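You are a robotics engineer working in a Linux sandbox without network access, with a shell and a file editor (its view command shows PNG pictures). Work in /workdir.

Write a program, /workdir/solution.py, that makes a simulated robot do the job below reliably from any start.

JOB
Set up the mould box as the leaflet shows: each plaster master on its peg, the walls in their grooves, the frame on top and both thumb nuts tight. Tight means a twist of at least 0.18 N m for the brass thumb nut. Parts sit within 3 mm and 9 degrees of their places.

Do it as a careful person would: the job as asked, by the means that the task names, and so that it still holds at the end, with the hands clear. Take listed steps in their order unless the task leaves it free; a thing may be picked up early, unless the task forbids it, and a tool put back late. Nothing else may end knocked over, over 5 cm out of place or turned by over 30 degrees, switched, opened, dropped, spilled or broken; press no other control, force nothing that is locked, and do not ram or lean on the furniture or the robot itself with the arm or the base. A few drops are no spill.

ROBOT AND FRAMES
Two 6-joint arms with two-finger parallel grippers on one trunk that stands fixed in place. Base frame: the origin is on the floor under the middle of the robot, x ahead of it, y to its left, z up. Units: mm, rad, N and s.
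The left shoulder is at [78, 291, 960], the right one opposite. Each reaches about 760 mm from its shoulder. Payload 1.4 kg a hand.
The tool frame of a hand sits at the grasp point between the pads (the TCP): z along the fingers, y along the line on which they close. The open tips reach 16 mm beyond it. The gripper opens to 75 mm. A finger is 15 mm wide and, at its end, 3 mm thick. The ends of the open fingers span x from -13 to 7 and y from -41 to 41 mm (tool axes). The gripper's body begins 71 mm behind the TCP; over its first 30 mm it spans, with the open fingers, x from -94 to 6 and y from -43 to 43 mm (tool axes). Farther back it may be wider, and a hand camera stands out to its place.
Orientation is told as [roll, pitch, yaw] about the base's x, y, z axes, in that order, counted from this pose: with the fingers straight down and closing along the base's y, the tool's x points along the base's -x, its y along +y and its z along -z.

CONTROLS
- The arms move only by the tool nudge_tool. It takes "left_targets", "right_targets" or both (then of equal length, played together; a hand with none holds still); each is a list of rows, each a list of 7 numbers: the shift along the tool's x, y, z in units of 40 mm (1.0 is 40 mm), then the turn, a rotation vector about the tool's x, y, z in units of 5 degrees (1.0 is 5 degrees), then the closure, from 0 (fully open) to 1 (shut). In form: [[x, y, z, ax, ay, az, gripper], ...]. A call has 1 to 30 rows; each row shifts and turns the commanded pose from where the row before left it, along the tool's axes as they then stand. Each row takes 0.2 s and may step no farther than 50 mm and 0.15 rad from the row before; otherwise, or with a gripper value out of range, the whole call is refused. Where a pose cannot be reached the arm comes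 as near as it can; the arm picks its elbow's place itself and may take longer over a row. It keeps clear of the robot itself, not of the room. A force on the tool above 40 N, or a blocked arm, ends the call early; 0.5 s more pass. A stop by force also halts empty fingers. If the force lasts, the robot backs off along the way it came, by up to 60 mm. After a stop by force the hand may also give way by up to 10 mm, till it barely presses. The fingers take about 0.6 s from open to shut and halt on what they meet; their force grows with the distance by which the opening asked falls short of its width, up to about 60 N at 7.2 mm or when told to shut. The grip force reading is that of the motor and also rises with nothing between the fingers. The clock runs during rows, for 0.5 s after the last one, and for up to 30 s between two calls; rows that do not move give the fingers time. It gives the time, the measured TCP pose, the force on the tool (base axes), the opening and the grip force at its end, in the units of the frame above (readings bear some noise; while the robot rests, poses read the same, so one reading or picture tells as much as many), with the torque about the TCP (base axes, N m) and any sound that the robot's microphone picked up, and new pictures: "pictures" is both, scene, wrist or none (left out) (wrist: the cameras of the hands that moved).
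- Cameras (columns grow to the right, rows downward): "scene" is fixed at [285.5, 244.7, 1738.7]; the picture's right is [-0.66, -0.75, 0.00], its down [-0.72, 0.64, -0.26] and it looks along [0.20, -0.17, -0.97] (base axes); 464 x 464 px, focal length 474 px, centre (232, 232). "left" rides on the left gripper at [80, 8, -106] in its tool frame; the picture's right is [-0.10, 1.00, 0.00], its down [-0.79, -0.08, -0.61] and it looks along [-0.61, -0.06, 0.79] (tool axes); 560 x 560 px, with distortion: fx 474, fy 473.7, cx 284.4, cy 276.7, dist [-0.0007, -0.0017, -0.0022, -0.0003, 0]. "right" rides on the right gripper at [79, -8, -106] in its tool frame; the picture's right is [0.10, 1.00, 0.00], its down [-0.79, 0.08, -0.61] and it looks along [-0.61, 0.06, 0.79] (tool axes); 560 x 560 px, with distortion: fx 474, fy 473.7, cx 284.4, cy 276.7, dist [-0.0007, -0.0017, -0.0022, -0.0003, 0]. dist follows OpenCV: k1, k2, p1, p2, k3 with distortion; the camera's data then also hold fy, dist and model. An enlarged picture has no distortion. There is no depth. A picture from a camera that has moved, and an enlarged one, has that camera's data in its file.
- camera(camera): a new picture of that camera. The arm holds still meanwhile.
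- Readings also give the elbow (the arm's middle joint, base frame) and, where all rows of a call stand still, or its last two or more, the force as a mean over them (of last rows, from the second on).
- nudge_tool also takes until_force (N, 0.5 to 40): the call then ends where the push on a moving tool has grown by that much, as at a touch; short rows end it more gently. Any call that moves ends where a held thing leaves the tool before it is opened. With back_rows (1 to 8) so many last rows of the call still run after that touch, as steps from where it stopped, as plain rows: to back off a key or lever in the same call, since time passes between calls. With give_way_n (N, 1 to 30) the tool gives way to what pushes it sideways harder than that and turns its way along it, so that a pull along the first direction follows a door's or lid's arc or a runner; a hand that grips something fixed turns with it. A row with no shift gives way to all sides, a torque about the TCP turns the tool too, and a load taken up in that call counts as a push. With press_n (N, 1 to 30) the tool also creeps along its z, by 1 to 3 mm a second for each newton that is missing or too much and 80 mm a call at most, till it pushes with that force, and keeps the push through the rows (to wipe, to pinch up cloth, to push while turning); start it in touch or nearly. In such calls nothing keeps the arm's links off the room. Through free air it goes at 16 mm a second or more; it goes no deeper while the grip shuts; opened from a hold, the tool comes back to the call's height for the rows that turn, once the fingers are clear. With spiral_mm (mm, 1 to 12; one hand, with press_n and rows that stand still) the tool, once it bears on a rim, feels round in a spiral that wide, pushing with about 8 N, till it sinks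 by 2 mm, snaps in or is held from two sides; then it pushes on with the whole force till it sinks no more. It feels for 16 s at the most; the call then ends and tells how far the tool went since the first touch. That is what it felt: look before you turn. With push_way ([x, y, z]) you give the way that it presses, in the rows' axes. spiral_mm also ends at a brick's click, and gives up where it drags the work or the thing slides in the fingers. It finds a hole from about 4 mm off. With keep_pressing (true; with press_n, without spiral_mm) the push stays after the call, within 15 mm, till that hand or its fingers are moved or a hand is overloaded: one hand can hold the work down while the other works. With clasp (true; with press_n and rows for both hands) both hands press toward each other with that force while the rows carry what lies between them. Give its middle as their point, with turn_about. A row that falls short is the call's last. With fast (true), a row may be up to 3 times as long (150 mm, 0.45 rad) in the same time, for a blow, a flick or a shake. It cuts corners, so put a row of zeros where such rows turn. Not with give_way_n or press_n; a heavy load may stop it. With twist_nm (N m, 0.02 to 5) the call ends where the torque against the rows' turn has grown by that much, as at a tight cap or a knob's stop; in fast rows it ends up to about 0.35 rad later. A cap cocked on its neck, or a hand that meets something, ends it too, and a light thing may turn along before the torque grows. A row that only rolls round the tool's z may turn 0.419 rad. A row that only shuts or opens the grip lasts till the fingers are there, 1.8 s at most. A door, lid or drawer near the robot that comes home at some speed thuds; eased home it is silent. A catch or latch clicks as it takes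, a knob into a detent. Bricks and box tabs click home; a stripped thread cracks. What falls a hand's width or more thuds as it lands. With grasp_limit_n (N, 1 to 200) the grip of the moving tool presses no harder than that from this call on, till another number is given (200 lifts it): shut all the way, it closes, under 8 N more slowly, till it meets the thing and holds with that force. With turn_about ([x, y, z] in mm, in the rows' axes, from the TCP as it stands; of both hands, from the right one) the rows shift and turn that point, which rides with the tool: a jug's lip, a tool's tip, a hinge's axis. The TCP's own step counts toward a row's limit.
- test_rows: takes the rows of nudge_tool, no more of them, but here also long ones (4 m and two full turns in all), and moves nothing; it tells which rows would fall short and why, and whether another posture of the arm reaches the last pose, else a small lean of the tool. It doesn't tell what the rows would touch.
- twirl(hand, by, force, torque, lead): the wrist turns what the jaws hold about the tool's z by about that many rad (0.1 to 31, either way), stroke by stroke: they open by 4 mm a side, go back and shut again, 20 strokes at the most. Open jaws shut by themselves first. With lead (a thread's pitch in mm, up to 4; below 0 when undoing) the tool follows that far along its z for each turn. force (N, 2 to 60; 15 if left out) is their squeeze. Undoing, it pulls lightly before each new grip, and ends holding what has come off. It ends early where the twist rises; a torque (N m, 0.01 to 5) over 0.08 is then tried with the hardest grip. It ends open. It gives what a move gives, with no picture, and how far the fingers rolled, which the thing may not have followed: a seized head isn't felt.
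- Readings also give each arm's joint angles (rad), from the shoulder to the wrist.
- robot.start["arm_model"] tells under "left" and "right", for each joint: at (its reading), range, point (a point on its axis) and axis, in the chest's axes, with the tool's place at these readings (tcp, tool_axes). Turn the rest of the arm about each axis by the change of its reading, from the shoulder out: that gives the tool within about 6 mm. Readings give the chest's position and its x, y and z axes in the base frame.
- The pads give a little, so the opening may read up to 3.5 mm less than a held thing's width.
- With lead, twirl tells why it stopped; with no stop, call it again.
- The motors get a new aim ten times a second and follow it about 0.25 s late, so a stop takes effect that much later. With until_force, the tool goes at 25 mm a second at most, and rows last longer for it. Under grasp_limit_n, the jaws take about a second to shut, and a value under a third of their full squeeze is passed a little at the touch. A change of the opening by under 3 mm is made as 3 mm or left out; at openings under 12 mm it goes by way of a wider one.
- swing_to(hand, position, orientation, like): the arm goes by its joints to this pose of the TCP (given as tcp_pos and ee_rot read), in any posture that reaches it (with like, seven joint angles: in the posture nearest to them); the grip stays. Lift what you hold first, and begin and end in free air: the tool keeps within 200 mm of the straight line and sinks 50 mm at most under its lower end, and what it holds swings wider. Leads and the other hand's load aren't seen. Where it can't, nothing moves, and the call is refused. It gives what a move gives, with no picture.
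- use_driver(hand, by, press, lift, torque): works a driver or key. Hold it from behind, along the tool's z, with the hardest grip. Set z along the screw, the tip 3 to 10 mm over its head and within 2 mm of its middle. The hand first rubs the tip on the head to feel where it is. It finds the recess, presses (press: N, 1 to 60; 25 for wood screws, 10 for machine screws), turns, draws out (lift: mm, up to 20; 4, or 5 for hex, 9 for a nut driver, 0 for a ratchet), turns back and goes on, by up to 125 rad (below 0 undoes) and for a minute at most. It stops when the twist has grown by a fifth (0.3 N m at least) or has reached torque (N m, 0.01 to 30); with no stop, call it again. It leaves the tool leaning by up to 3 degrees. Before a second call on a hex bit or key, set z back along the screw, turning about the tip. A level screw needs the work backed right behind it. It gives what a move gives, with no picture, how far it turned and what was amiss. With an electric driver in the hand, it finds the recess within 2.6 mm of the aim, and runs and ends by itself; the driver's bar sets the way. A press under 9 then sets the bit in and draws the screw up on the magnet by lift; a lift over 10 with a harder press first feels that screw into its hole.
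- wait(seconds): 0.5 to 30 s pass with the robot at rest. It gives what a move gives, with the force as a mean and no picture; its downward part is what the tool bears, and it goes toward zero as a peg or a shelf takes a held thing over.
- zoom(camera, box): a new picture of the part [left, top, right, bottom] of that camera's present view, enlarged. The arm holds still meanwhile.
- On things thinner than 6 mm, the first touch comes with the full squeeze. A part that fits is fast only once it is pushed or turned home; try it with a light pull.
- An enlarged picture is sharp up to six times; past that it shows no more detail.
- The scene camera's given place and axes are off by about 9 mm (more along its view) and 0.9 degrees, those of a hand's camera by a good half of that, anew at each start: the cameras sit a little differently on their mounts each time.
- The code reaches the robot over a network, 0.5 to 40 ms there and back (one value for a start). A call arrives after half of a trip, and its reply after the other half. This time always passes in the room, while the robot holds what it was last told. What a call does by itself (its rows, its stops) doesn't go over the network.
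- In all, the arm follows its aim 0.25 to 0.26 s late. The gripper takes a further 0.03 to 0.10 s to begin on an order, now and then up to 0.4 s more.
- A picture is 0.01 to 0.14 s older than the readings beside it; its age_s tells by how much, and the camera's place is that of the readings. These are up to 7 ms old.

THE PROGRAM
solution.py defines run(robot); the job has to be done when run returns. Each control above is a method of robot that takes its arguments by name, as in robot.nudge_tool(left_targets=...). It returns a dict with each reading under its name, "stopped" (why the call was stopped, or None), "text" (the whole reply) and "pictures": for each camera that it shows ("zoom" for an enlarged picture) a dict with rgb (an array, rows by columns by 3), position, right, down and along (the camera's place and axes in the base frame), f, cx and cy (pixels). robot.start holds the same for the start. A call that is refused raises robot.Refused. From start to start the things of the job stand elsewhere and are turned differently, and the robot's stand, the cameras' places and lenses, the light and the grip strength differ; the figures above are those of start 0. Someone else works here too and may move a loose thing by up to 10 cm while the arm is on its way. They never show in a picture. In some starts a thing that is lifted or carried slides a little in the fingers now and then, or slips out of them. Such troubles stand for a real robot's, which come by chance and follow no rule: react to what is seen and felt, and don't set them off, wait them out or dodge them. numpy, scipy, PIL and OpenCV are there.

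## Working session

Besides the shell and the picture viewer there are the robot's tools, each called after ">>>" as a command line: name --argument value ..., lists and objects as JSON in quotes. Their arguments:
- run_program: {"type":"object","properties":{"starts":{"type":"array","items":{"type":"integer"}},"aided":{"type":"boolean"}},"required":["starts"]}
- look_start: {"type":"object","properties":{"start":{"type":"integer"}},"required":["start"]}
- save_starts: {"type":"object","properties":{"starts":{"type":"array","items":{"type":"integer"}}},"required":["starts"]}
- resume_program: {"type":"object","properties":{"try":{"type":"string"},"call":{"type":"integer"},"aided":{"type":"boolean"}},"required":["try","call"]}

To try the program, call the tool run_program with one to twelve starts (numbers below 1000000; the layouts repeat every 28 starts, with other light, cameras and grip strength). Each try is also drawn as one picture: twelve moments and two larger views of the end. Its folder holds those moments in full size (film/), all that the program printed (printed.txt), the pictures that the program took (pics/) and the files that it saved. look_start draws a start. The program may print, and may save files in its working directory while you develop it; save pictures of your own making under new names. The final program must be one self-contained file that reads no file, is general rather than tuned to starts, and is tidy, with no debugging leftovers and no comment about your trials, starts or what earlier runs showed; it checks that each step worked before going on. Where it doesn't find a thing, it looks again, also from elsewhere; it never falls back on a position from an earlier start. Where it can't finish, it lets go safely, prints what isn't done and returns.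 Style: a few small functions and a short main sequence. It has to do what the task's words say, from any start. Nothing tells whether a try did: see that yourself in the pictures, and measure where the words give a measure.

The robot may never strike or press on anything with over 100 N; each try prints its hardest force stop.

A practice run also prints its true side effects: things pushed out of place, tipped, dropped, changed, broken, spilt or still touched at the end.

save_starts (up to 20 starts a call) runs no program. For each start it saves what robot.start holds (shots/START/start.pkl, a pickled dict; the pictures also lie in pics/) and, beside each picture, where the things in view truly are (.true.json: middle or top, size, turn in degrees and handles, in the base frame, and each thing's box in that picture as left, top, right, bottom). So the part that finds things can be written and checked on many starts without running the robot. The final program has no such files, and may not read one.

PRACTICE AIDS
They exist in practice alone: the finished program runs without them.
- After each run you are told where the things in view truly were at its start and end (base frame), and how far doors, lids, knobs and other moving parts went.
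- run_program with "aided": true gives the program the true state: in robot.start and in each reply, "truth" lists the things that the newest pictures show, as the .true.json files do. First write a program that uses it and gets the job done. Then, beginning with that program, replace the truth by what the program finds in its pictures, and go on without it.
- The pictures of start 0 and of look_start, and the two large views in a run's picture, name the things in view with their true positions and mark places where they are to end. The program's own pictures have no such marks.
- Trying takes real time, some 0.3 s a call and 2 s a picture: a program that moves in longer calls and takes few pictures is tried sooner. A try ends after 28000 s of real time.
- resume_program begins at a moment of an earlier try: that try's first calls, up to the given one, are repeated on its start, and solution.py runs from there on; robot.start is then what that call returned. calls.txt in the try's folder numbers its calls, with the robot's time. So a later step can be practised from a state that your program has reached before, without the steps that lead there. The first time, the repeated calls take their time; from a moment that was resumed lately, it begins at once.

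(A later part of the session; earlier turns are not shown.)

```bash
cd /workdir && cat src/h_skills.py src/h_znuts.py
```

```text
# ---------------------------------------------------------------- seeing from near by

IN_HAND, FRAME_IN_HAND = (1.0, 0.3, 1.5, 0.008, 0.03, 0.015), (1.0, 0.5, 1.5, 0.03, 0.03, 0.015)


def sight(bench, view, thing, reach, spread=STANDING, others=()):
    """Corrects a thing's pose by a view, with other guesses if it fits poorly; tells whether it shows."""
    T, score = bench.fit(thing, thing.T, [view], spread, reach)
    enough, loyalty = (0.6, 0.12) if thing is bench.plate else (SEEN, 0.03)
    if score < 0.75 and len(others):
        U, other = best(bench.fit(thing, U, [view], spread, reach) for U in others)
        T, score = (U, other) if other > score + loyalty else (T, score)
    note(" sight", thing.name, gap(thing.T, T)[:3], np.degrees(gap(thing.T, T)[3:]), "s", score, versus(Thing(thing.name, thing.shape, T)))  #dbg
    show(view, [(thing.shape, T)], bench.solids(thing))  #dbg
    if score > enough:
        thing.put(T, thing.base)
    return score > enough


def seek(bench, view, thing, reach=5):
    """Finds a thing near the place where it was; the plate may be too well hidden to tell."""
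    if thing is bench.plate and visible_edges(PLATE, thing.T, view, bench.solids(thing)).sum() < 45:
        note(" plate hidden")  #dbg
        return sight(bench, view, thing, 3)
    if thing.shape in SMALL_SHAPES:
        others = [scan(thing.shape, thing.T, [view], 12, bench.solids(thing))]
    else:
        others = flat(*(np.r_[ring(7, 6), ring(14, 12)] if thing is bench.plate else ring(8, 6)).T, 0, 0) @ thing.T
    spread = HELD_OUT if thing.base in bench.arms else STANDING
    expect(sight(bench, view, thing, reach, spread, others), f"the {thing.name} is not where it was", Lost)


def slid_poses(arm, T, along, down, turns):
    """A load's pose T after it has slid in the fingers in each of these ways, and how unlikely that is."""
    pad = arm.tool @ pose(PAD)
    ahead = np.cross(pad[:3, 1], -UP)
    ways = np.array(list(itertools.product(along, down, turns)))
    turned = {turn: nudged(pad, [0, 0, 0, 0, turn, 0]) @ inv(pad) @ T for turn in turns}
    return np.array([pose(x * ahead - z * UP) @ turned[turn] for x, z, turn in ways]), abs(ways) @ [0.1, 0.006, 0.7]


def fit_load(bench, arm, view):
    """Finds by its edges how the load lies in the fingers."""
    thing = bench.load(arm)
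    spread = FRAME_IN_HAND if thing is bench.frame else IN_HAND
    first = arm.tool @ thing.gripped
    T, score = bench.fit(thing, first, [view], spread, 2.5)
    if score < (0.65 if thing.shape in SMALL_SHAPES else 0.93):
        turns = (0,) if thing.shape in SMALL_SHAPES else (0, -0.12, 0.12) + (-0.3, 0.3) * (score < 0.7)
        guesses = slid_poses(arm, thing.T, (0,), (0, 3, 6, 9, 13), turns)[0]
        U, other = best(bench.fit(thing, U, [view], spread, 2.5) for U in guesses)
        note(" SLID" if other > max(0.6, score + 0.08) else " slid?", gap(thing.T, U)[:3], np.degrees(gap(thing.T, U)[3:]), "s", score, other)  #dbg
        if other > max(0.6, score + 0.08):
            T, score = U, other
    note(" load", thing.name, gap(thing.T, T)[:3], np.degrees(gap(thing.T, T)[3:]), "s", score, versus(Thing(thing.name, thing.shape, T)))  #dbg
    show(view, [(thing.shape, T)], bench.solids(thing))  #dbg
    if score > SEEN:
        (thing.hold if norm(gap(first, T) * [1, 1, 1, 40, 40, 40]) > 1.6 else thing.put)(T, arm)


def relief(view, points):
    """The picture's slopes at each set of points, scaled so that the product of two sets tells their likeness."""
    gy, gx = np.gradient(cv2.GaussianBlur(np.log(view.rgb.astype("f4").mean(2) + 10), (0, 0), 1.5))
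    slope = np.dstack([gx, gy]) / (np.hypot(gx, gy)[..., None] + 0.01)
    values = view.sample(slope, view.project(points)).reshape(*points.shape[:-2], -1)
    values -= values.mean(-1, keepdims=True)
    return values / (norm(values)[..., None] + 1e-9)


def note_looks(thing, view):
    """Notes the pattern of a small load's face."""
    points = np.concatenate([skin(box + [[0], [0.4]], 0.8) for box in thing.shape.boxes])
    points = points[view.shows(at(thing.T, points), [box_planes(thing.T, box) for box in thing.shape.boxes])]
    points = np.random.default_rng(0).permutation(points)[:900]
    thing.gripped, thing.looks = thing.local, (points, relief(view, at(thing.T, points)))


def track_load(arm, thing, view):
    """Finds by its pattern how a small load has slid since that was noted; tells whether the pattern shows."""
    first, (points, pattern) = thing.gripped, thing.looks
    poses, unlikely = slid_poses(arm, arm.tool @ first, np.arange(-3, 4) * 0.6, np.arange(-2, 40) * 0.5, np.arange(-3, 4) * 0.07)
    likeness = relief(view, points @ poses[:, :3, :3].transpose(0, 2, 1) + poses[:, None, :3, 3]) @ pattern
    k = np.argmax(likeness - unlikely)
    note(" load" if unlikely[k] < 0.01 else " load SLID", thing.name, gap(arm.tool @ first, poses[k])[:3], np.degrees(gap(arm.tool @ first, poses[k])[3:]), "ncc", likeness[k], likeness[unlikely.argmin()], versus(Thing(thing.name, thing.shape, poses[k])))  #dbg
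    if likeness[k] > 0.3:
        thing.put(poses[k], arm)
    show(view, [(thing.shape, thing.T)], ())  #dbg
    return likeness[k] > 0.3


def check_load(bench, arm, view):
    """Makes sure that the hand still holds its load, and finds out how it lies in the fingers."""
    thing = bench.load(arm)
    expect(arm.width > thing.width - 3, f"the {thing.name} slipped out of the fingers", Lost)
    if not (thing.looks and track_load(arm, thing, view)):
        fit_load(bench, arm, view)
        if thing.shape in SMALL_SHAPES:
            note_looks(thing, view)


# ---------------------------------------------------------------- picking and placing

def come_over(bench, arm, T):
    if not bench.load(bench.other(arm)):
        bench.park(bench.other(arm))
    arm.closure = 0.0
    bench.carry(arm, drawn_back(T, 55))


def aim_anew(bench, plan, guide, reach):
    """Looks at a thing or at what it rides on, and returns the tool pose for its grip."""
    seek(bench, bench.look(plan.arm), guide, reach)
    moved = gap(plan.start, plan.thing.T)
    expect(norm(moved[:3]) < 8 and (plan.thing.shape.period < 1 or abs(moved[5]) < 0.15), f"the {plan.thing.name} has moved")
    return plan.thing.T @ plan.grip.T


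def come_round(bench, plan, guide):
    """Lowers the open fingers round a thing."""
    thing, arm, g = plan.thing, plan.arm, plan.grip
    thing.put(plan.start, thing.base)
    bench.handled = thing.shape
    come_over(bench, arm, thing.T @ g.T)
    points, T = bench.points(thing), aim_anew(bench, plan, guide, 5)
    extra = max(g.extra * np.array([1, 0.8, 0.6]), key=lambda e: min(room_above(points, T, g.width + e), e / 2 + 0.1))
    body = thing.shape.skin[thing.shape.skin[:, 2] <= PLATE_TOP] if thing is bench.plate else thing.shape.skin
    least = max((at(thing.T, body) @ upward(T)).max() + 5 - (at(T, TIPS) @ upward(T)).min(), 11)
    height = next((h for h in np.arange(least, 32, 7) if clearance(points, drawn_back(T, h), g.width + extra) > 7), 32)
    arm.closure = 1 - min(g.width + extra, JAW) / JAW
    arm.go(drawn_back(T, height), 12)
    arm.settle(drawn_back(T, height), PAD, (1.5, 4.0, 0.03), 3)
    T = aim_anew(bench, plan, guide, 3)
    arm.settle(drawn_back(T, height - 2), PAD, (min(extra / 7, 1.8), 4.0, 0.025), 4)
    arm.go(drawn_back(T, 1), 5)
    if thing is bench.plate and gap(T, arm.tool)[2] > 2.5:
        arm.stir(raised(T, -2), 0.03)
    arm.settle(T, PAD, (1.8, 1.3, 0.03), 3)


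def grasp(bench, plan, force):
    """Shuts the fingers on a thing where it stands, and returns its pose in the hand."""
    thing, arm, g = plan.thing, plan.arm, plan.grip
    note("GRASP", thing.name, arm.name, "cost", plan.cost, "at", thing.T[:2, 3], "lean", np.arccos(-g.T[2, 2]), "to", plan.goal[:2, 3])  #dbg
    come_round(bench, plan, bench.plate if thing.shape is SHORT_WALL and thing.base is bench.plate else thing)
    miss = inv(arm.tool @ pose(PAD)) @ thing.T @ g.T @ pose(PAD)
    arm.grip(0, grasp_limit_n=force)
    note("  grasp miss", miss[:3, 3], np.degrees(rotvec(miss[:3, :3])))  #dbg
    expect(abs(arm.width - g.width) < 3.5, f"the fingers missed the {thing.name}", Lost)
    thing.width = arm.width
    squared = pose(PAD + miss[:3, 3] * [1, 0, 1], rot(rotvec(miss[:3, :3]) * [0, 1, 0]))
    return squared @ pose(-PAD) @ inv(g.held)


def pick(bench, plan):
    """Takes a thing and lifts it a little."""
    thing, arm = plan.thing, plan.arm
    held = grasp(bench, plan, 25 if thing.shape in SMALL_SHAPES else 45)
    thing.hold(arm.tool @ held, arm)
    if thing.shape in SMALL_SHAPES:
        view = bench.look(arm)
        sight(bench, view, thing, 2.5, IN_HAND)
        note_looks(thing, view)
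    arm.go(raised(arm.tool, 24), 12)
    check_load(bench, arm, bench.look(arm))


def let_go(arm, thing, T, base=None, extra=RELEASE):
    """Eases the arm, opens the fingers and lifts them off."""
    thing.put(T, base)
    arm.ease()
    arm.grip(arm.width + extra + 0.5)
    arm.go(raised(arm.tool, 40), 14)


def put_down(bench, plan):
    """Stands the load on what lies under the plan's goal."""
    thing, arm, level = plan.thing, plan.arm, plan.goal[2, 3]
    bench.carry(arm, raised(plan.goal @ inv(thing.local), 26))
    check_load(bench, arm, bench.look(arm))
    arm.go(raised(plan.goal @ inv(thing.local), 13), 8)
    arm.settle(raised(plan.goal @ inv(thing.local), 10), thing.local[:3, 3], (4, 4, 0.03), 3)
    check_load(bench, arm, bench.look(arm))
    landed = pose((*thing.T[:2, 3], level), plan.goal[:3, :3])
    for depth in (1.5, 4):
        if thing.T[2, 3] > level + 1:
            arm.go(raised(landed @ inv(thing.local), -depth), 3, False)
            note("  put at height", thing.T[2, 3] - level, "tilt", np.degrees(np.arccos(min(thing.T[2, 2], 1))))  #dbg
    let_go(arm, thing, pose((*thing.T[:2, 3], level), plan.goal[:3, :3]), extra=16)


def slide(bench, plan, body):
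    """Slides a body over the table."""
    arm = plan.arm
    grasp(bench, plan, 55)
    held, whole = inv(body.T) @ arm.tool, gap(body.T, plan.goal)
    poses = slides(body.T, plan.goal, int(norm(whole[:3]) / 12 + abs(whole[5]) / 0.1) + 3)
    arm.follow([arm.towards(T @ held) for T in poses[1:]], False)
    note("  slid; miss", gap(arm.tool, plan.goal @ held)[:3], np.degrees(gap(arm.tool, plan.goal @ held)[3:]), "F", arm.push)  #dbg
    let_go(arm, body, levelled(arm.tool @ inv(held), TABLE), extra=min(plan.grip.extra, 12))
    arm.grip(JAW)
    seek(bench, bench.look(arm), plan.thing)


# ---------------------------------------------------------------- seating

BESIDE = (0, 4)
RIMS = {SHORT_WALL: WALL_TOP, LONG_WALL: PLATE_TOP, FRAME: STUD_TOP, NUT: STUD_TOP}


def off_seat(bench, thing, seat):
    """The shift and the turn of a thing from its seat."""
    return gap(np.eye(4), inv(bench.plate.T @ seat) @ thing.T)


def height_over(bench, thing, seat):
    """How high the highest corner of a thing's foot is over its seat."""
    foot = np.c_[oblong(*thing.shape.size[:2]), np.zeros(4)]
    return at(inv(bench.plate.T @ seat) @ thing.T, foot)[:, 2].max()


def over_seat(bench, arm, seat, height, offset=(0, 0)):
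    """The tool pose that holds the load at a height over its seat, shifted along the tool's x and y."""
    return pose(arm.tool[:3, :2] @ offset) @ raised(bench.plate.T @ seat, height) @ inv(bench.load(arm).local)


def observe(bench, arm):
    view = bench.look(arm)
    check_load(bench, arm, view)
    seek(bench, view, bench.plate, 4)


def line_up(bench, arm, seat, rim, offset):
    """Brings the load to just above a rim, in line with its seat."""
    thing = bench.load(arm)
    above = rim + 2.7 + thing.shape.size[0] / 45
    arm.go(over_seat(bench, arm, seat, above + 4, offset))
    observe(bench, arm)
    arm.settle(over_seat(bench, arm, seat, above, offset), thing.local[:3, 3], (0.5, 1.3, 0.01), 5)
    note("  before", off_seat(bench, thing, seat)[:3], np.degrees(off_seat(bench, thing, seat)[3:]))  #dbg


def lower_in(bench, arm, seat):
    """Lowers the load past the rim of its seat, stirring where it catches, and returns the offset that let it in.

    One try lands beside the seat on purpose, to tell by touch how low the load hangs in the fingers.
    """
    thing = bench.load(arm)
    rim = RIMS.get(thing.shape, PEG_TOP) - seat[2, 3]
    bench.carry(arm, over_seat(bench, arm, seat, rim + 30))
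    observe(bench, arm)
    for attempt, offset in enumerate(((0, 0), (0, 0), BESIDE, (0, 0), (1, 0), (-1, 0), (2, 0), (-2, 0))):
        line_up(bench, arm, seat, rim, offset)
        arm.go(over_seat(bench, arm, seat, rim - 5.5, offset), 3, False)
        if rim - 3.5 < height_over(bench, thing, seat) < rim - 1.5 and offset != BESIDE:
            arm.go(over_seat(bench, arm, seat, rim - 8.5, offset), 3, False)
        note("  landed", off_seat(bench, thing, seat)[:3], np.degrees(off_seat(bench, thing, seat)[3:]), rim - height_over(bench, thing, seat))  #dbg
        if height_over(bench, thing, seat) > rim - 3.5 and offset != BESIDE:
            arm.stir(over_seat(bench, arm, seat, rim - 5.5, offset), 0.035 + 0.004 * attempt)
        observe(bench, arm)
        off = off_seat(bench, thing, seat)
        note("  TRY", attempt, thing.name, off[:3], np.degrees(off[3:]), "depth", rim - height_over(bench, thing, seat), "F", arm.push[:3])  #dbg
        beside = offset == BESIDE and norm(off[:2]) > 2
        if height_over(bench, thing, seat) < rim - 2.8 and not beside:
            return offset[0], 0
        if off[2] > rim + 1.5 or beside and off[2] > rim - 2.8:
            thing.hold(raised(thing.T, rim - off[2]), arm)
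    raise Trouble(f"the {thing.name} would not go in")


def press_home(bench, arm, seat, offset):
    """Presses the load down to its seat; where it sticks, it is lifted and lined up anew.

    Tells whether it surely went all the way.
    """
    thing = bench.load(arm)

    def sticks():
        return height_over(bench, thing, seat) > 2.8 or off_seat(bench, thing, seat)[2] > 1.5

    for attempt in range(4):
        if attempt or norm(off_seat(bench, thing, seat)[:2]) > 2.5 + abs(offset[0]):
            line_up(bench, arm, seat, 6, offset)
        arm.go(over_seat(bench, arm, seat, -4, offset), 6, False)
        if sticks():
            note("  stuck at", height_over(bench, thing, seat), off_seat(bench, thing, seat)[:3])  #dbg
            arm.stir(over_seat(bench, arm, seat, -6, offset), 0.03 + 0.005 * attempt)
            observe(bench, arm)
        note("  down", off_seat(bench, thing, seat)[:3], np.degrees(off_seat(bench, thing, seat)[3:]), "F", arm.push[:3])  #dbg
        if not sticks() or attempt and height_over(bench, thing, seat) < 4:
            return not sticks()
    raise Trouble(f"the {thing.name} would not go down")


def look_at_seat(bench, view, thing, home=True):
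    """Looks how a part sits on the plate; tells whether it shows."""
    wall = thing.shape in WALLS
    thing.put(bench.plate.T @ thing.seat, bench.plate)
    spread = (0.4, 0.4, 0.2 if home else 1.0, 0.1, 0.01, 0.005) if wall else (1.5, 1.5, 1.5, 0.03, 0.03, 0.05)
    seen = sight(bench, view, thing, 3, spread, thing.T @ AMISS.get(thing.shape, NO_POSES))
    off = off_seat(bench, thing, thing.seat)  #dbg
    note("  SITS", thing.name, seen, off[:3], np.degrees(off[3:]), versus(thing))  #dbg
    return seen


def straighten(bench, wall):
    """Shuts the fingers on the top of a wall that leans in its groove, which stands it upright."""
    wall.put(bench.plate.T @ wall.seat, bench.plate)
    plan = cheapest(ways(bench, wall, wall.T, TOP_GRIPS))
    note("STRAIGHTEN", wall.name, plan.cost)  #dbg
    expect(plan.cost < HOPELESS, f"a leaning {wall.name} is out of reach")
    come_round(bench, plan, bench.plate)
    plan.arm.grip(0, grasp_limit_n=10)
    let_go(plan.arm, wall, bench.plate.T @ wall.seat, bench.plate, 14)
    return bench.look(plan.arm)


def keep_upright(bench, view):
    """Straightens the long walls on the plate, unless a view shows them upright."""
    for wall in (t for t in bench.all_of(LONG_WALL) if t.seat is not None):
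        for tries in itertools.count():
            if view and look_at_seat(bench, view, wall) and abs(wall.T[2, 1]) < 0.07:
                break
            expect(tries < 3, "a long wall will not stand upright")
            view = straighten(bench, wall)
            seek(bench, view, bench.plate)


def seat_part(bench, plan, seat):
    """Puts the load in its seat, lets go and looks how it sits."""
    thing, arm = plan.thing, plan.arm
    turned = inv(bench.plate.T) @ plan.goal
    home = press_home(bench, arm, turned, lower_in(bench, arm, turned))
    let_go(arm, thing, bench.plate.T @ seat, bench.plate)
    thing.seat = seat
    view = bench.look(arm)
    sight(bench, view, bench.plate, 4)
    note("SEATED", thing.name)  #dbg
    seen = look_at_seat(bench, view, thing, home)
    if not (seen and near_seat(thing, seat)):
        thing.seat = None
        expect(seen, f"the {thing.name} is not in its seat", Lost)
        pick(bench, cheapest(ways(bench, thing, thing.T, SEATING_GRIPS, RELEASE)))
        raise Trouble(f"the {thing.name} did not sit right")
    thing.local = seat
    if bench.frame.seat is None:
        keep_upright(bench, view)


# ---------------------------------------------------------------- the thumb nuts

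FREE_TURNS, MOST_TURNS, SNUG, TIGHT, ROUND_NUT = 5.0, 8.0, 0.13, 0.26, 50.0


def on_nut(nut, yaw, dz=0.0):
    return flat(*nut.T[:2, 3], yaw, nut.T[2, 3] + dz) @ SEATING_GRIPS[NUT][0].T


def widest_stroke(bench, arm, nut):
    """The yaws at which an arm's widest clockwise stroke on a nut begins and ends."""
    points = bench.points(nut)

    def free(yaw):
        return min(arm.slack(on_nut(nut, yaw, dz)) for dz in (-30, 15)) > 3 and clearance(points, on_nut(nut, yaw, 3), ROUND_NUT) > 6

    run = max((list(run) for ok, run in itertools.groupby(np.arange(3.4, -3.4, -0.1), free) if ok), key=len, default=[0])
    return run[0], run[-1]


def round_nut(arm, nut, start, end, dz=0.0):
    return np.array([arm.towards(on_nut(nut, yaw, dz)) for yaw in np.linspace(start, end, int(abs(end - start) / 0.125) + 2)])


def take_nut(bench, arm, nut, yaw):
    """Shuts the fingers on a nut that they stand round; where the nut has moved, so has the plate."""
    view = bench.look(arm)
    sight(bench, view, bench.plate, 3)
    local, was = nut.local, nut.T
    seek(bench, view, nut)
    bench.plate.put(pose(gap(was, nut.T)[:3]) @ bench.plate.T)
    nut.local = local
    nutline(bench, arm, nut, nut.seat, "nut")  #dbg
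    arm.settle(on_nut(nut, yaw), PAD, (1.0, 1.3, 0.03), 4)
    arm.grip(0, grasp_limit_n=55)
    expect(abs(arm.width - 26.5) < 3, "the fingers missed a thumb nut", Lost)


def stroke(arm, nut, yaw, last, twist):
    """Turns a nut toward the last yaw or till it takes a twist, pressing the plate to the table; returns the yaw reached."""
    depth, felt = 0.0, [0.0, 0.0 if nut.turns < FREE_TURNS - 1 else 0.1]
    while yaw > last + 0.01 and nut.twist < twist:
        press, step = (24, 0.15) if max(felt[-2:]) > 0.08 else (12, 0.6)
        while arm.push[2] < press - 5 and depth < 2.2 * press:
            depth += min(press - arm.push[2], 15)
            arm.grind(round_nut(arm, nut, yaw, yaw, -depth))
        step = min(step, yaw - last)
        arm.grind(round_nut(arm, nut, yaw, yaw - step, -depth))
        yaw, nut.turns = yaw - step, nut.turns + step / (2 * np.pi)
        if nut.turns < FREE_TURNS - 1:
            arm.idle_twists.append(arm.push[5])
        felt.append(arm.push[5] - np.median(arm.idle_twists))
        nut.twist = min(felt[-2:]) if len(felt) > 3 else 0.0
    note("  NUT turns", nut.turns, "depth", depth, "F", arm.push[:3], "idle", np.median(arm.idle_twists), (np.array(felt[2:]) * 100).astype(int))  #dbg
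    arm.ease()
    arm.grip(ROUND_NUT)
    nut.local = raised(nut.seat, -min(nut.turns, THREAD))
    return yaw


def screw(bench, nut, turns, twist):
    """Screws a nut down, stroke by stroke, till it has made so many turns or takes a twist."""
    strokes = {arm: widest_stroke(bench, arm, nut) for arm in bench.arms}
    arm = max(strokes, key=lambda a: np.ptp(strokes[a]))
    first, last = strokes[arm]
    note("NUT", arm.name, first, last)  #dbg
    expect(first > last, "a thumb nut is out of reach")
    come_over(bench, arm, on_nut(nut, first))
    seek(bench, bench.look(arm), bench.plate)
    arm.closure = 1 - ROUND_NUT / JAW
    arm.go(on_nut(nut, first, 18))
    arm.go(on_nut(nut, first), 6)
    while True:
        take_nut(bench, arm, nut, first)
        yaw = stroke(arm, nut, first, max(last, first - 2 * np.pi * (turns - nut.turns)), twist)
        if nut.twist >= twist or nut.turns > turns - 0.02:
            return arm.go(raised(arm.tool, 40), 14)
        arm.follow(round_nut(arm, nut, yaw, first)[1:])


def tighten(bench):
    """Runs both nuts down before either is drawn tight, since one alone would lever the frame up."""
    a, b = bench.all_of(NUT)
    for nut, turns, twist in ((a, FREE_TURNS, SNUG), (b, MOST_TURNS, SNUG), (a, MOST_TURNS, TIGHT), (b, MOST_TURNS, TIGHT)):
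        if nut.twist < twist and nut.turns < turns - 0.02:
            screw(bench, nut, turns, twist)
            checkpoint(bench, "screwed")  #dbg
        if turns == MOST_TURNS and nut.twist < twist:
            nut.turns = FREE_TURNS
            raise Trouble("a thumb nut does not draw tight")
```

```bash
cd /workdir && cat src/h_zz_fallen.py src/h_zzz_handover.py src/dbg.py dev/e15.py
```

```text
# ---------------------------------------------------------------- fallen things

EXTENTS = {WALL_BLOCK: (38, 13, 19), DOUBLE_STEP: (25, 25, 22), COLUMN: (21, 21, 24), FLOOR: (25, 25, 12), NUT: (27, 27, 15)}
UPRIGHT, UPSIDE_DOWN = [np.eye(4)], [spun(0, np.pi), spun(1, np.pi)]
ON_SIDE = [spun(axis, way * np.pi / 2) for axis in (0, 1) for way in (1, -1)]
FINE_STEPS = np.array(list(itertools.product(np.arange(-9, 10, 3.0), repeat=3)))
LAID = pose((0, 22, 3)) @ spun(0, np.pi / 2) @ HALF_TURNS
FACES = {wall: [(wall, np.eye(4), (0, 10, 19)), (slab(wall.size[0], 22), LAID[0], (0, 10, 20, 34, 48))] for wall in WALLS}
FACES[FRAME] = [(FRAME, np.eye(4), (0, 8, 16, 32, 52, 62))]
TILTS = [np.eye(4), *(spun(axis, angle) for axis in (0, 1) for angle in (-0.6, -0.25, 0.25, 0.6))]
FREELY = (4, 4, 4, 0.2, 0.2, 0.2)


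def corners_of(shape):
    return shape.middle + CORNERS * EXTENTS[shape] / 2


def pinches(bench, thing):
    """The ways to take a small thing across one of its axes, from all round it and at three depths."""
    points, axes = bench.points(thing), zip(EXTENTS[thing.shape], (spun(2, np.pi / 2), np.eye(4), spun(0, np.pi / 2)))
    for (width, axis), angle, flip, short in itertools.product(axes, np.arange(36) * np.pi / 18, (0, np.pi), (0, 4, 8)):
        held = pose(thing.shape.middle) @ axis @ spun(1, angle) @ spun(2, flip) @ pose(-PAD - UP * short)
        T = thing.T @ held
        for arm in bench.arms if T[2, 2] < -0.6 and abs(T[2, 1]) < 0.6 else ():
            cost = effort(arm, T, width + 12, points)
            if cost < HOPELESS:
                yield Plan(cost + short / 4 + 3 * abs(T[2, 1]), thing, arm, Grip(held, held, width, 16, 0), thing.T, None)


def postures(picks, rests):
    """The picks with each pose over a spot from which their thing comes to one of the rests."""
    for pick, rest, short in itertools.product(picks, rests, (0, -0.17, 0.17, -0.35, 0.35)):
        shape, held = pick.thing.shape, pick.grip.held
        U = rest @ pose(R=rot(held[:3, 1] * short)) @ pose(-shape.middle)
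        tool = U @ held
        if tool[2, 2] < -0.75 and abs(tool[2, 1]) < 0.3:
            lowest = min(at(U, corners_of(shape))[:, 2].min(), at(tool, TIPS)[:, 2].min() - 2)
            yield pick._replace(cost=pick.cost + 9 * abs(short) + 3 * (1 + tool[2, 2]), goal=raised(U, -lowest))


def righting_plan(bench, thing, picks):
    """The best way to put a small thing on a free spot: on its foot, or else where it can be tipped from its side."""
    points, goal = bench.points(thing), bench.plate.T @ bench.seat_for(thing)

    def with_tipping(plan):
        middle, yaw = (*plan.goal[:2, 3], TABLE + 12), np.arctan2(plan.goal[1, 2], plan.goal[0, 2])
        tools = [downward(middle, yaw + turn, lean) @ pose(-PAD) for turn, lean in ((np.pi, 0.7), (0, -0.6))]
        return plan._replace(cost=plan.cost + min(effort(arm, T, 45, points) for arm in bench.arms for T in tools))

    for rests in (UPRIGHT, ON_SIDE, UPSIDE_DOWN):
        plans = list(relays(bench, thing, goal, sorted(postures(picks, rests), key=lambda pick: pick.cost)[:12]))
        if plans:
            return cheapest(map(with_tipping, plans) if rests is ON_SIDE else plans)
    return cheapest([])


def look_closely(bench, thing, point):
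    """Pictures of a thing at a point from near by, from sides as different as the free hands reach."""
    points, solids, options, chosen = bench.points(), bench.solids(thing), [], []
    for arm, yaw, lean, back in itertools.product(bench.arms, np.arange(-6, 7) * 0.45, (0, 0.3, 0.6), (70, 120, 180)):
        T = downward(point, yaw, lean) @ pose(-UP * back)
        eye = (T @ arm.mount)[:3, 3]
        if not bench.load(arm) and arm.slack(T) > 10 and clearance(points, T, JAW) > 20:
            blocked = hidden(eye, point + CORNERS * 5, solids).mean()
            options.append((arm, T, (eye - point) / norm(eye - point), back / 300 + blocked + abs(lean - 0.3) / 5))
    for _ in range(min(4, len(options))):
        chosen.append(max(options, key=lambda o: min([norm(o[2] - c[2]) for c in chosen] + [0.8]) - o[3]))
    views = []
    for arm, T, _, _ in sorted(chosen, key=lambda o: (o[0].side, yaw_of(o[1]))):
        come_over(bench, arm, raised(T, -55))
        views.append(bench.look(arm))
    return views


def socket_shows(T, views, solids):
    """Above zero if a master's socket shows where pose T has it, below zero if it ought to but doesn't."""
    points = at(T, np.c_[np.r_[ring(2, 8), ring(5.6, 8)], np.zeros(16)])
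    facing = [v for v in views if (T[:3, 3] - v.T[:3, 3]) @ T[:3, 2] > 0.2 * norm(T[:3, 3] - v.T[:3, 3]) and v.shows(points, solids).all()]
    greys = [v.sample(v.rgb, v.project(points)).mean(1) for v in facing]
    return np.mean([min(1 - grey[:8].mean() / grey[8:].mean(), 0.4) - 0.15 for grey in greys] or [0])


def find_lying(shape, point, views, solids):
    """The pose and the score of a small thing that lies any way up near a point."""
    centred = pose(shape.middle)

    def refined(T):
        T, score = fit(shape, T, views, FREELY, 3, solids, T @ centred)
        sunk = max(TABLE - 2.5 - at(T, shape.edges[:, 0])[:, 2].min(), 0)
        return T, score - sunk / 10 + 0.03 * T[2, 2] + (shape is not NUT) * socket_shows(T, views, solids)

    poses = [pose(point) @ spun(2, yaw) @ spun(0, tilt) @ spun(2, turn) @ inv(centred)
             for tilt in np.arange(7) * np.pi / 6 for turn in np.arange(0, shape.period - 0.01, np.pi / 2)
             for yaw in np.arange(0, 2 * np.pi if 0 < tilt < 3 else min(shape.period, np.pi / 2), np.pi / 12)]
    likely = sorted((stands_out(shape, T, FINE_STEPS, views, solids) for T in poses), key=lambda found: -found[1])[:16]
    T = best(refined(T) for T, _ in likely)[0]
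    return best(refined(T @ centred @ rest @ inv(centred)) for rest in UPRIGHT + ON_SIDE + UPSIDE_DOWN)


def unexplained(bench, thing, view):
    """How much each pixel has a thing's colour, unless it shows a known thing of like colour."""
    red, _, blue = np.moveaxis(view.smooth, -1, 0)
    grey, yellow = view.smooth.min(2), (red - blue) / (red + blue + 14)
    if thing.shape is NUT:
        likeness, alike = (yellow - 0.38) / 0.17, (BRASS,)
    elif thing.shape.colours is BLUE:
        likeness, alike = (-yellow - 0.12) / 0.12, (BLUE,)
    else:
        mat = view.sample(grey, view.project(np.c_[view.lines[:, :2], np.full(len(view.lines), MAT)])) if len(view.lines) else 255
        likeness, alike = (grey / min(3 * np.median(mat), 250) - 0.62) / 0.38, (PLASTER, METAL)
    likeness = likeness.clip(0, 1).astype("f4")
    known = [at(t.T, middle + CORNERS * (half + 2)) for t in bench.things
             if t is not thing and t.found and any(t.shape.colours is c for c in alike) for middle, half in t.shape.boxes]
    for points in [bench.fixed, *known]:
        cv2.fillConvexPoly(likeness, cv2.convexHull(view.project(points).astype("i4")), 0)
    return likeness


def colour_map(colours, z):
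    """For each cell at height z, how well the views agree on a colour; they are given with their pictures of it."""
    points, total, weights = np.dstack([MAP, np.full(MAP.shape[:2], z)]), 0, 1e-6
    for view, colour in colours.items():
        pixels = view.project(points)
        weight = view.sample(view.clear, pixels) / norm(points - view.T[:3, 3]) ** 2
        total, weights = total + weight * view.sample(colour, pixels), weights + weight
    return total / weights


def likely_spots(bench, thing, views, allowed):
    """Points at which the views agree on a blob of a small thing's colour, on the table or on top of other things."""
    tops = np.full(MAP.shape[:2], TABLE)
    for t in (t for t in bench.things if t is not thing):
        for middle, half in t.shape.boxes:
            tops = np.maximum(tops, (at(t.T, middle)[2] + abs(t.T[2, :3]) @ half) * under(t.T, middle, half))
    heights, supports = TABLE + np.array([8, 15, 22, 29, 36, 45, 66]), cv2.dilate(tops, np.ones((9, 9)))
    colours, scores = {view: unexplained(bench, thing, view) for view in views}, []
    for z in heights:
        share = colour_map(colours, z)
        blob = cv2.GaussianBlur(share, (0, 0), 2.5) - cv2.GaussianBlur(share, (0, 0), 12)
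        scores.append(blob * allowed * (z > tops + 3) * (z < supports + 18))
    scores = np.array(scores)
    note("  spots", [(*(MAP[p] - [-12, 15]).round().tolist(), heights[scores[(..., *p)].argmax()].item(), round(scores[(..., *p)].max().item(), 2)) for p in peaks(scores.max(0), 3, 26)])  #dbg
    return [np.r_[MAP[p], heights[scores[(..., *p)].argmax()]] for p in peaks(scores.max(0), 3, 26) if scores[(..., *p)].max() > 0.08]


def fit_freely(bench, thing, T, views, reach):
    return fit(thing.shape, T, views, (8, 8, 8, 0.25, 0.25, 0.15), reach, bench.solids(thing), pose(at(T, thing.shape.middle)))


def likely_pose(bench, thing, views):
    """The pose of the frame or a wall that fits the views best: on the table or on other things, level or tilted."""
    colours, fits = {view: unexplained(bench, thing, view) for view in views}, []
    inner = np.concatenate([middle + (skin([0 * half, half]) * [0.8, 0.8, 0.8]) for middle, half in thing.shape.boxes])
    allowed = bench.anywhere() & ~covered([(t.shape, t.T) for t in bench.things if t is not thing and t.shape.colours is thing.shape.colours], 3)
    for shape, place, heights in FACES[thing.shape]:
        shares = (cv2.GaussianBlur(colour_map(colours, TABLE + z + shape.size[2]), (0, 0), thing.shape.size[1] / 2 + 5) for z in heights)
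        levels = [find_flat(shape, views, TABLE + z, allowed * share)[0][0] for z, share in zip(heights, shares)]
        for level, tilt in itertools.product(levels, TILTS):
            near, middle = nearest_views(views, level, 4), level @ pose(shape.middle)
            T, score = fit_freely(bench, thing, middle @ tilt @ inv(middle) @ level @ place, near, 8)
            share = np.mean([view.sample(colours[view], view.project(at(T, inner))) for view in near] or [0])
            fits.append((T, score * min(share + 0.3, 1)))
    FITS[:] = sorted(fits, key=lambda found: -found[1])  #dbg
    note("  likely", [(*(at(T, thing.shape.middle) - [-12.3, 15.3, 0]).round().tolist(), round(s, 2)) for T, s in FITS[:4]])  #dbg
    return best(fits)[0]


def inspect_large(bench, thing, views):
    """Finds how the frame or a wall lies, and makes sure from near by."""
    thing.put(likely_pose(bench, thing, views))
    views = look_closely(bench, thing, at(thing.T, thing.shape.middle)) + nearest_views(views, thing.T, 2)
    T, score = best(fit_freely(bench, thing, U, views, 5) for U in thing.T @ HALF_TURNS)
    lowest = at(T, thing.shape.skin)[:, 2].min()
    thing.put(raised(T, max(TABLE - lowest, 0)) if score > SEEN else NOWHERE)
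    note("INSPECT", thing.name, score, "tilt", np.degrees(np.arccos(T[2, 2])), at(T, thing.shape.middle) - [-12.3, 15.3, 0], lowest, versus(Thing(thing.name, thing.shape, T)))  #dbg
    for view in views: show(view, [(thing.shape, T)], bench.solids(thing))  #dbg


def inspect(bench, thing, spot):
    """Looks from near by how a small thing lies at a spot; tells whether it does."""
    views, solids = look_closely(bench, thing, spot), bench.solids(thing)
    spots = views and likely_spots(bench, thing, views, norm(MAP - spot[:2]) < 40)
    T, score = find_lying(thing.shape, spots[0], views, solids) if spots else (NOWHERE, 0)
    note("INSPECT", thing.name, spot, score, "tilt", np.degrees(np.arccos(T[2, 2])), at(T, thing.shape.middle) - [-12.3, 15.3, 0], versus(Thing(thing.name, thing.shape, T)))  #dbg
    for view in views: show(view, [(thing.shape, T)], solids)  #dbg
    if score > SEEN:
        thing.put(levelled(T, TABLE) if stands(T) else T)
    return score > SEEN


def stands(T):
    return T[2, 2] > 0.99 and T[2, 3] < TABLE + 2.5


def look_for_fallen(bench, views):
    """Looks closely for the parts that didn't show, and at those like the one that was handled last."""
    for thing in bench.loose():
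        if thing.base is None and (thing.shape is bench.handled or not thing.found):
            if thing.shape in SMALL_SHAPES:
                any(inspect(bench, thing, spot) for spot in likely_spots(bench, thing, views, bench.anywhere()))
            else:
                inspect_large(bench, thing, views)


def stand_up(bench, thing):
    """Tips a small thing from face to face till it stands on the table."""
    for tips in itertools.count():
        if not stands(thing.T):
            expect(inspect(bench, thing, at(thing.T, thing.shape.middle)), f"the {thing.name} rolled away", Lost)
        if stands(thing.T):
            return thing.put(levelled(thing.T, TABLE))
        expect(tips < 6, f"the {thing.name} will not stand upright")
        plan = relay_plan(bench, thing, bench.plate.T @ bench.seat_for(thing)) if thing.T[2, 2] > 0.95 else cheapest([])
        relay(bench, plan if plan.arm else righting_plan(bench, thing, list(pinches(bench, thing))))


# ---------------------------------------------------------------- raising a fallen wall

def edge_grips(wall):
    """Grips across the height of a wall that lies flat."""
    choices = itertools.product((-1, -0.5, 0, 0.5, 1), (0, np.pi), (0, 0.4, -0.4), ((-4, 0), (0.8, 0.5), (2.2, 2)))
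    grips = [grip((x * (wall.size[0] - 7), 0, z), yaw, 44, lean, cost + (x * x < 1) + 2 * abs(lean)) for x, yaw, lean, (z, cost) in choices]
    return [g._replace(T=inv(U) @ g.T, held=inv(U) @ g.T, extra=14.0) for U in LAID for g in grips]


EDGE_GRIPS = {wall: edge_grips(wall) for wall in WALLS}
TAKING_GRIPS = {**SEATING_GRIPS, SHORT_WALL: [grip((x, 0, 28), 0, 6, 0, abs(x) / 10) for x in (0, -6, -11)]}
HAND_ON_WALL = np.concatenate([np.linspace(a, b, 9) for solid in PALM + finger_solids(44, FINGER_BACK)
                               for a, b in itertools.combinations(solid, 2)])
MEETINGS = np.array([flat(x, y, yaw, 900) @ spun(0, roll) for x in (300, 340, 380) for y in (-30, 15, 60)
                     for yaw in np.arange(24) * np.pi / 12 for roll in (-0.9, -0.75, -0.6, 0.6, 0.75, 0.9)])


def lies(thing):
    return thing.shape in WALLS and thing.base is None and abs(thing.T[2, 1]) > 0.7


def meeting(give, take):
    """The taker's plan with the wall at the pose at which both hands reach it best, each from its own side."""
    hand, tool = at(raised(give.grip.T, 900), HAND_ON_WALL), raised(take.grip.T, 900)
    room = min(clearance(hand, drawn_back(tool, way), width) for way, width in ((0, 26), (25, 26), (55, JAW)))
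    costs = give.cost + take.cost + (8 * np.exp(-room / 4) if room > 4 else HOPELESS)
    for arm, tools in ((plan.arm, MEETINGS @ plan.grip.T) for plan in (give, take)):
        own_side = arm.side * (tools @ HAND_POINTS[:, 2])[:, 1] > 60
        costs = costs + reach_cost(arm, tools, MARGIN) + 4 * np.exp(-arm.slack(tools).clip(0) / 50) + HOPELESS * ~own_side
    return take._replace(cost=costs.min(), start=MEETINGS[costs.argmin()])


def take_over(bench, take):
    """Shuts the fingers on a wall that the other hand holds out; the look at its top tells which face is notched."""
    wall, arm = take.thing, take.arm
    come_over(bench, arm, wall.T @ take.grip.T)
    view = bench.look(arm)
    turn = max(HALF_TURNS, key=lambda turn: bench.fit(wall, wall.T @ turn, [view], HELD_OUT, 6)[1])
    note("  notch", [round(bench.fit(wall, wall.T @ turn, [view], HELD_OUT, 6)[1], 2) for turn in HALF_TURNS])  #dbg
    held = grasp(bench, take._replace(start=wall.T), 45)
    wall.hold(arm.tool @ held @ turn, arm)


def hand_over(bench, give, take):
    """One hand lifts a wall by its edges and holds it out, the other takes it, and the empty hand withdraws."""
    wall, fixed = give.thing, bench.fixed
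    note("HAND OVER", give.cost, take.cost, give.arm.name, give.grip.T[:3, 3], take.grip.T[:3, 3], take.start[:3, 3])  #dbg
    pick(bench, give)
    bench.carry(give.arm, take.start @ inv(wall.local))
    check_load(bench, give.arm, bench.look(give.arm))
    bench.fixed = np.r_[fixed, at(give.arm.tool, HAND_ON_WALL)]
    try:
        take_over(bench, take)
    finally:
        bench.fixed, empty = fixed, bench.other(wall.base)
        empty.ease()
        empty.grip(JAW)
        empty.go(drawn_back(empty.tool, 70), 12)
        bench.park(empty)
    check_load(bench, take.arm, bench.look(take.arm))


def raise_wall(bench, wall):
    """Gets a wall that lies flat into a grip by its faces; where its ends aren't free, it is laid elsewhere first."""
    goal = bench.plate.T @ bench.seat_for(wall)
    for _ in range(2):
        either_way_up = wall.T, wall.T @ pose(UP * 44) @ spun(1, np.pi)
        gives = sorted((way for T in either_way_up for way in ways(bench, wall, T, EDGE_GRIPS)), key=lambda way: way.cost)
        gives = [give for give in gives[:30] if give.cost < HOPELESS]
        takes = [take._replace(cost=min(take.cost, 6)) for take in ways(bench, wall, goal, TAKING_GRIPS, RELEASE)]
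        pairs = [(give, meeting(give, take)) for give in gives for take in takes if take.arm is not give.arm]
        if cheapest(take for _, take in pairs).cost < HOPELESS + 5:
            return hand_over(bench, *min(pairs, key=lambda pair: pair[1].cost))
        relay(bench, cheapest(relays(bench, wall, goal, [give._replace(goal=U) for give in gives[:4] for U in LAID])))
    raise Lost(f"a fallen {wall.name} is out of reach")
import pickle, time
np.set_printoptions(precision=1, suppress=True, linewidth=220)
_LOG = open("log.txt", "w")
_V = []
FITS = []
_MOVES = []
_ROBOT = []
def note(*a):
    f = lambda x: round(float(x), 2) if isinstance(x, (float, np.floating)) else "(" + ",".join("%g" % (round(float(v), 1) + 0) for v in x) + ")" if isinstance(x, np.ndarray) and x.ndim == 1 else x
    print("%d" % _ROBOT[0].calls if _ROBOT else "", *map(f, a), file=_LOG, flush=True)
def keep_view(arm, view, before, found):
    n = len(_V); _V.append(1); view.n = n
    cv2.imwrite(f"v{n:03d}.png", view.rgb[:, :, ::-1])
    pickle.dump(dict(K=view.K, dist=view.dist, T=view.T, name=arm.name, q=arm.q, width=arm.width, tool=arm.tool, mount=arm.mount, told=arm.told,
                     found=found is not None, truth=_ROBOT[0].truth if _ROBOT else None), open(f"v{n:03d}.pkl", "wb"))
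    g = gap(before, view.T)
    if view.f < 500: note(" VIEW", n, "" if found else "NOGRID", gap(before @ inv(arm.mount), arm.tool)[:3])
class Spy:
    def __init__(s, robot):
        s.robot, s.calls, s.t, s.start, s.Refused = robot, 0, robot.start["t"], robot.start, robot.Refused
        s.truth = robot.start.get("truth"); _ROBOT[:] = [s]
    def __getattr__(s, name):
        def call(**k):
            r = getattr(s.robot, name)(**k); s.calls += 1; s.t = r.get("t", s.t)
            if r.get("truth") and r.get("pictures"): s.truth = r["truth"]
            odd = [l for l in r["text"].split("\n") if not l.startswith(("left_", "right_", "t:", "chest", "head pan", "truth", "stops so far")) and "joints allow" not in l]
            if name not in ("camera", "zoom") and (odd or r.get("stopped")): note("TEXT", name, odd)
            return r
        return call
def truly(name, k=0):
    t = [t for t in _ROBOT[0].truth or [] if name in t["name"]]
    return t[k] if len(t) > k else None

import os, sys
def save(b, name):
    shapes = {id(v): k for k, v in globals().items() if isinstance(v, Shape)}
    ref = lambda o: None if o is None else o.name if isinstance(o, Arm) else b.things.index(o)
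    st = dict(arms=[{k: v for k, v in a.__dict__.items() if k != "robot"} for a in b.arms],
              things=[(t.name, shapes[id(t.shape)], t.local, ref(t.base), {k: v for k, v in t.__dict__.items() if k not in ("name", "shape", "local", "base")}) for t in b.things],
              rest={k: v for k, v in b.__dict__.items() if isinstance(v, (np.ndarray, float))}, named={k: b.things.index(v) for k, v in b.__dict__.items() if isinstance(v, Thing)}, calls=_ROBOT[0].calls)
    pickle.dump(st, open(f"ck_{_ROBOT[0].calls}.pkl", "wb")); note("CHECKPOINT", name); pickle.dump(_MOVES, open("moves.pkl", "wb"))
def restore(robot, path):
    st = pickle.load(open(path, "rb")); b = Bench.__new__(Bench); b.arms = []
    for d in st["arms"]:
        a = Arm.__new__(Arm); a.failed = []; a.sent_to = np.eye(4); a.lead, a.kick, a.idle_twists = 0.8 * STICTION, STICTION.copy(), [0.12]; a.__dict__.update(d); a.robot = robot; b.arms.append(a)
    b.arms = b.left, b.right = tuple(b.arms); b.pulled = 0.0; b.surveys = 1; b.handled = None; b.__dict__.update(st["rest"])
    b.things = [Thing(n, globals()[s], T) for n, s, T, _, _ in st["things"]]
    for t, (*_, r, extra) in zip(b.things, st["things"]):
        t.base = None if r is None else getattr(b, r) if isinstance(r, str) else b.things[r]; t.__dict__.update(extra)
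        if t.seat is not None: t.seat = next(s for sh, s in SEATS if sh is t.shape and np.allclose(s[:2], t.seat[:2]))
    for k, i in st["named"].items(): setattr(b, k, b.things[i])
    if robot: robot.calls = st["calls"]
    return b
def show(view, items, solids=()):
    pickle.dump([([k for k, v in globals().items() if v is sh][0], T, visible_edges(sh, T, view, solids)) for sh, T in items], open(f"o{view.n:03d}_{len(os.listdir('.'))}.pkl", "wb"))
def versus(thing):
    key = {"plate": "plate", "long wall": "long mould", "short wall": "short mould", "column": "column", "frame": "clamping"}.get(thing.name, thing.name)
    c = [t for t in _ROBOT[0].truth or [] if key in t["name"] and "centre" in t]
    if not c: return "-"
    mid = at(thing.T, [0, 0, thing.shape.size[2] / 2]) - [-12.3, 15.3, 0]
    t = min(c, key=lambda t: norm(mid - t["centre"]))
    return "T[%.1f,%.1f,%.1f y%.0f t%s]" % (*(mid - t["centre"]), np.degrees(wrap(yaw_of(thing.T) - np.radians(t.get("yaw", 0)), thing.shape.period)), t.get("tilt"))
def here(): return os.getcwd().split("start")[-1].split("_")[0]
def checkpoint(b,name): save(b,name)
def nutline(b,arm,thing,turned,tag):
    if not _ROBOT[0].truth: return
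    t=min([t for t in _ROBOT[0].truth if 'nut' in t['name']],key=lambda t:norm(np.subtract(t['centre'],at(b.plate.T@turned,[0,0,7]))));p=truly('plate')
    note(tag,'nut',t['centre'],t['yaw'],'tilt',t['tilt'],t['foot_top_z'],'plate',p and (p['centre'][:2],p['yaw']),'tool',gap(b.plate.T@turned,arm.tool)[:3],'q5',arm.q[5],'F',arm.push[:3],'Mz %.2f'%arm.push[5],'t',_ROBOT[0].t)
MOST_TROUBLES=4
```

```bash
cd /workdir && cat dev/ed.py dev/t26.py dev/lib.py | head -120; cat dev/t19.py; cat dev/k.sh; ls runs | tail -30
```

```text
def sub(path,old,new):
    path='/workdir/src/'+path;s=open(path).read();assert s.count(old)>=1,(path,old);open(path,'w').write(s.replace(old,new))
def between(path,a,b,new):
    path='/workdir/src/'+path;s=open(path).read();i=s.index(a);j=s.index(b,i+1) if b else len(s);open(path,'w').write(s[:i]+new+s[j:])
# offline: candidates from the last survey's views: run:thing-index...
exec(open('/workdir/dev/lib.py').read())
def survey_state(R,k=-1):
    L=open(R+'/log.txt').read().split('\n');j=[i for i,l in enumerate(L) if 'CHECKPOINT survey' in l or 'CHECKPOINT dropped' in l][k]
    n=int([l for l in L[:j] if ' VIEW' in l][-1].split()[2])+1
    b=restore(None,R+'/ck_%s.pkl'%L[j].split()[0]);vs=[load(R,k) for k in range(n-18,n)]
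    for v in vs: v.hide_hand(getattr(b,v.d['name']).mount,v.width);mat_pose(v)
    if 'dropped' in L[j]: b.find(vs)
    return b,vs
if __name__=='__main__':
  for a in sys.argv[1:]:
    r,*ks=a.split(':');b,vs=survey_state('/workdir/runs/'+r);print(r)
    for k in map(int,ks):
        t=b.things[k]
        note=lambda *a:print(' ',t.name,(t.T[:3,3]-[-12.3,15.3,0]).round(),a[1])
        likely_spots(b,t,vs,b.free_cells(*b.things));note=lambda *a:0
import sys,glob,pickle,cv2,numpy as np,os,time
exec(''.join(open(f).read() for f in sorted(glob.glob('/workdir/src/[a-z]_*.py'))))
np.set_printoptions(precision=2, suppress=True, linewidth=200)
def note(*a): pass
def middle_of(s): return s.middle
def versus(*a): return ""
def load(R,n):
    d=pickle.load(open(f'{R}/v{n:03d}.pkl','rb'));K=d['K'];T=d['T']
    v=View(dict(rgb=cv2.imread(f'{R}/v{n:03d}.png')[:,:,::-1].copy(),f=K[0,0],fy=K[1,1],cx=K[0,2]+.5,cy=K[1,2]+.5,dist=d['dist'],position=T[:3,3],right=T[:3,0],down=T[:3,1],along=T[:3,2]))
    v.d=d;v.n=n;v.width=d['width'];return v
def tri(obs):
    A=np.zeros((3,3));b=np.zeros(3);L=[]
    for v,p in obs:
        d=v.T[:3,:3]@v.rays([p])[0];d/=norm(d);M=np.eye(3)-np.outer(d,d);A+=M;b+=M@v.T[:3,3];L.append((M,v.T[:3,3]))
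    X=np.linalg.solve(A,b);return X,np.array([norm(M@(X-c)) for M,c in L])
def rect(v,T,x0,x1,y0,y1,s):
    X,Y=np.meshgrid(np.arange(x0,x1,1/s),np.arange(y1,y0,-1/s))
    P=at(T,np.stack([X,Y,0*X],-1));u=v.project(P)
    return cv2.remap(v.rgb,u.astype('f4'),None,cv2.INTER_CUBIC)[:,:,::-1].copy()
sys.path.insert(0,'/workdir/dev')
from pl import *

def overlay(v,items,solids=(),box=None,k=1):
    im=v.rgb[:,:,::-1].copy();o=np.zeros(2)
    if box is not None:
        o=np.array(box[:2]).astype(int).clip(0,560-box[2]);im=im[o[1]:o[1]+box[2],o[0]:o[0]+box[2]]
    im=cv2.resize(im,None,fx=k,fy=k,interpolation=cv2.INTER_CUBIC)
    for sh,T in items:
        for q in (v.project(at(T,sh.edges[visible_edges(sh,T,v,solids),0]))-o+.5)*k-.5: cv2.circle(im,tuple((q*16).round().astype(int).tolist()),10,(0,0,255),-1,cv2.LINE_AA,4)
    return im
def dbg_funcs():
    src=open('/workdir/src/dbg.py').read();a=src.index('def restore');b=src.index('def show')
    exec(src[a:b],globals())
dbg_funcs();_MOVES=[]
# Monte-Carlo of the planner: t19.py first last
exec(open('/workdir/dev/t2.py').read().split("if __name__")[0])
E=[[a.error for a in restore(None,f).arms] for f in sorted(glob.glob('/workdir/runs/03[345]_*/ck_62.pkl'))]
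def case(seed):
    r=np.random.default_rng(seed);b=bench_of(seed%28)
    for a,e in zip(b.arms,E[r.integers(len(E))]): a.error=e.copy()
    S=flat(450,150,0,0)@flat(*r.normal(0,8,2),r.normal(0,.02),0)@flat(-450,-150,0,0)
    for t in b.things:
        if t.base is None: t.put(S@t.T)
    for t in b.small(): t.put(t.T@flat(0,0,r.uniform(0,7),0))
    tag=''
    if seed>=28:
        t=b.small()[r.integers(6)]
        for _ in range(100):
            a=r.uniform(0,7);T=flat(*(r.uniform(40,100)*np.array([np.cos(a),np.sin(a)])),0,0)@t.T
            if T[0,3]>150 and norm(b.points(t)[:,:2]-T[:2,3]).min()>35 and not any(room_beside(u.shape,u.T,T[None,:3,3])<20 for u in b.things if u is not t) and T[0,3]<690: t.put(T);tag=nm(t)+d(T);break
    return b,tag
if __name__=='__main__':
  for s in (range(int(sys.argv[1]),int(sys.argv[2])) if len(sys.argv)==3 else map(int,sys.argv[1].split(','))):
    b,tag=case(s);trial('%d %s'%(s,tag),b)
#!/bin/bash
# k.sh run [from to] : key lines, or all lines between two calls
d=$(ls -d /workdir/runs/$1* | head -1)
if [ -z "$2" ]; then grep -E "GRASP|TRY|SITS|STRAIGHT|TROUBLE|TEXT|STOP|SLID|stuck|unseen|slid;|NOGRID|NUT|RECOVER" $d/log.txt | grep -v "head pan" | cut -c1-${W:-150}
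else awk -v a=$2 -v b=$3 '$1>=a && $1<=b' $d/log.txt | grep -v -E "${X:-pulse|CHECK|head pan}" | cut -c1-${W:-150}; fi
040_start53
041_start53
042_start53
043_start53
043_start55
043_start65
043_start66
043_start67
043_start68
043_start69
043_start70
043_start71
043_start72
044_start0
044_start10
044_start15
044_start3
045_start67
046_start73
046_start74
046_start75
046_start76
046_start77
046_start78
046_start79
046_start80
046_start81
046_start82
046_start83
046_start84
```

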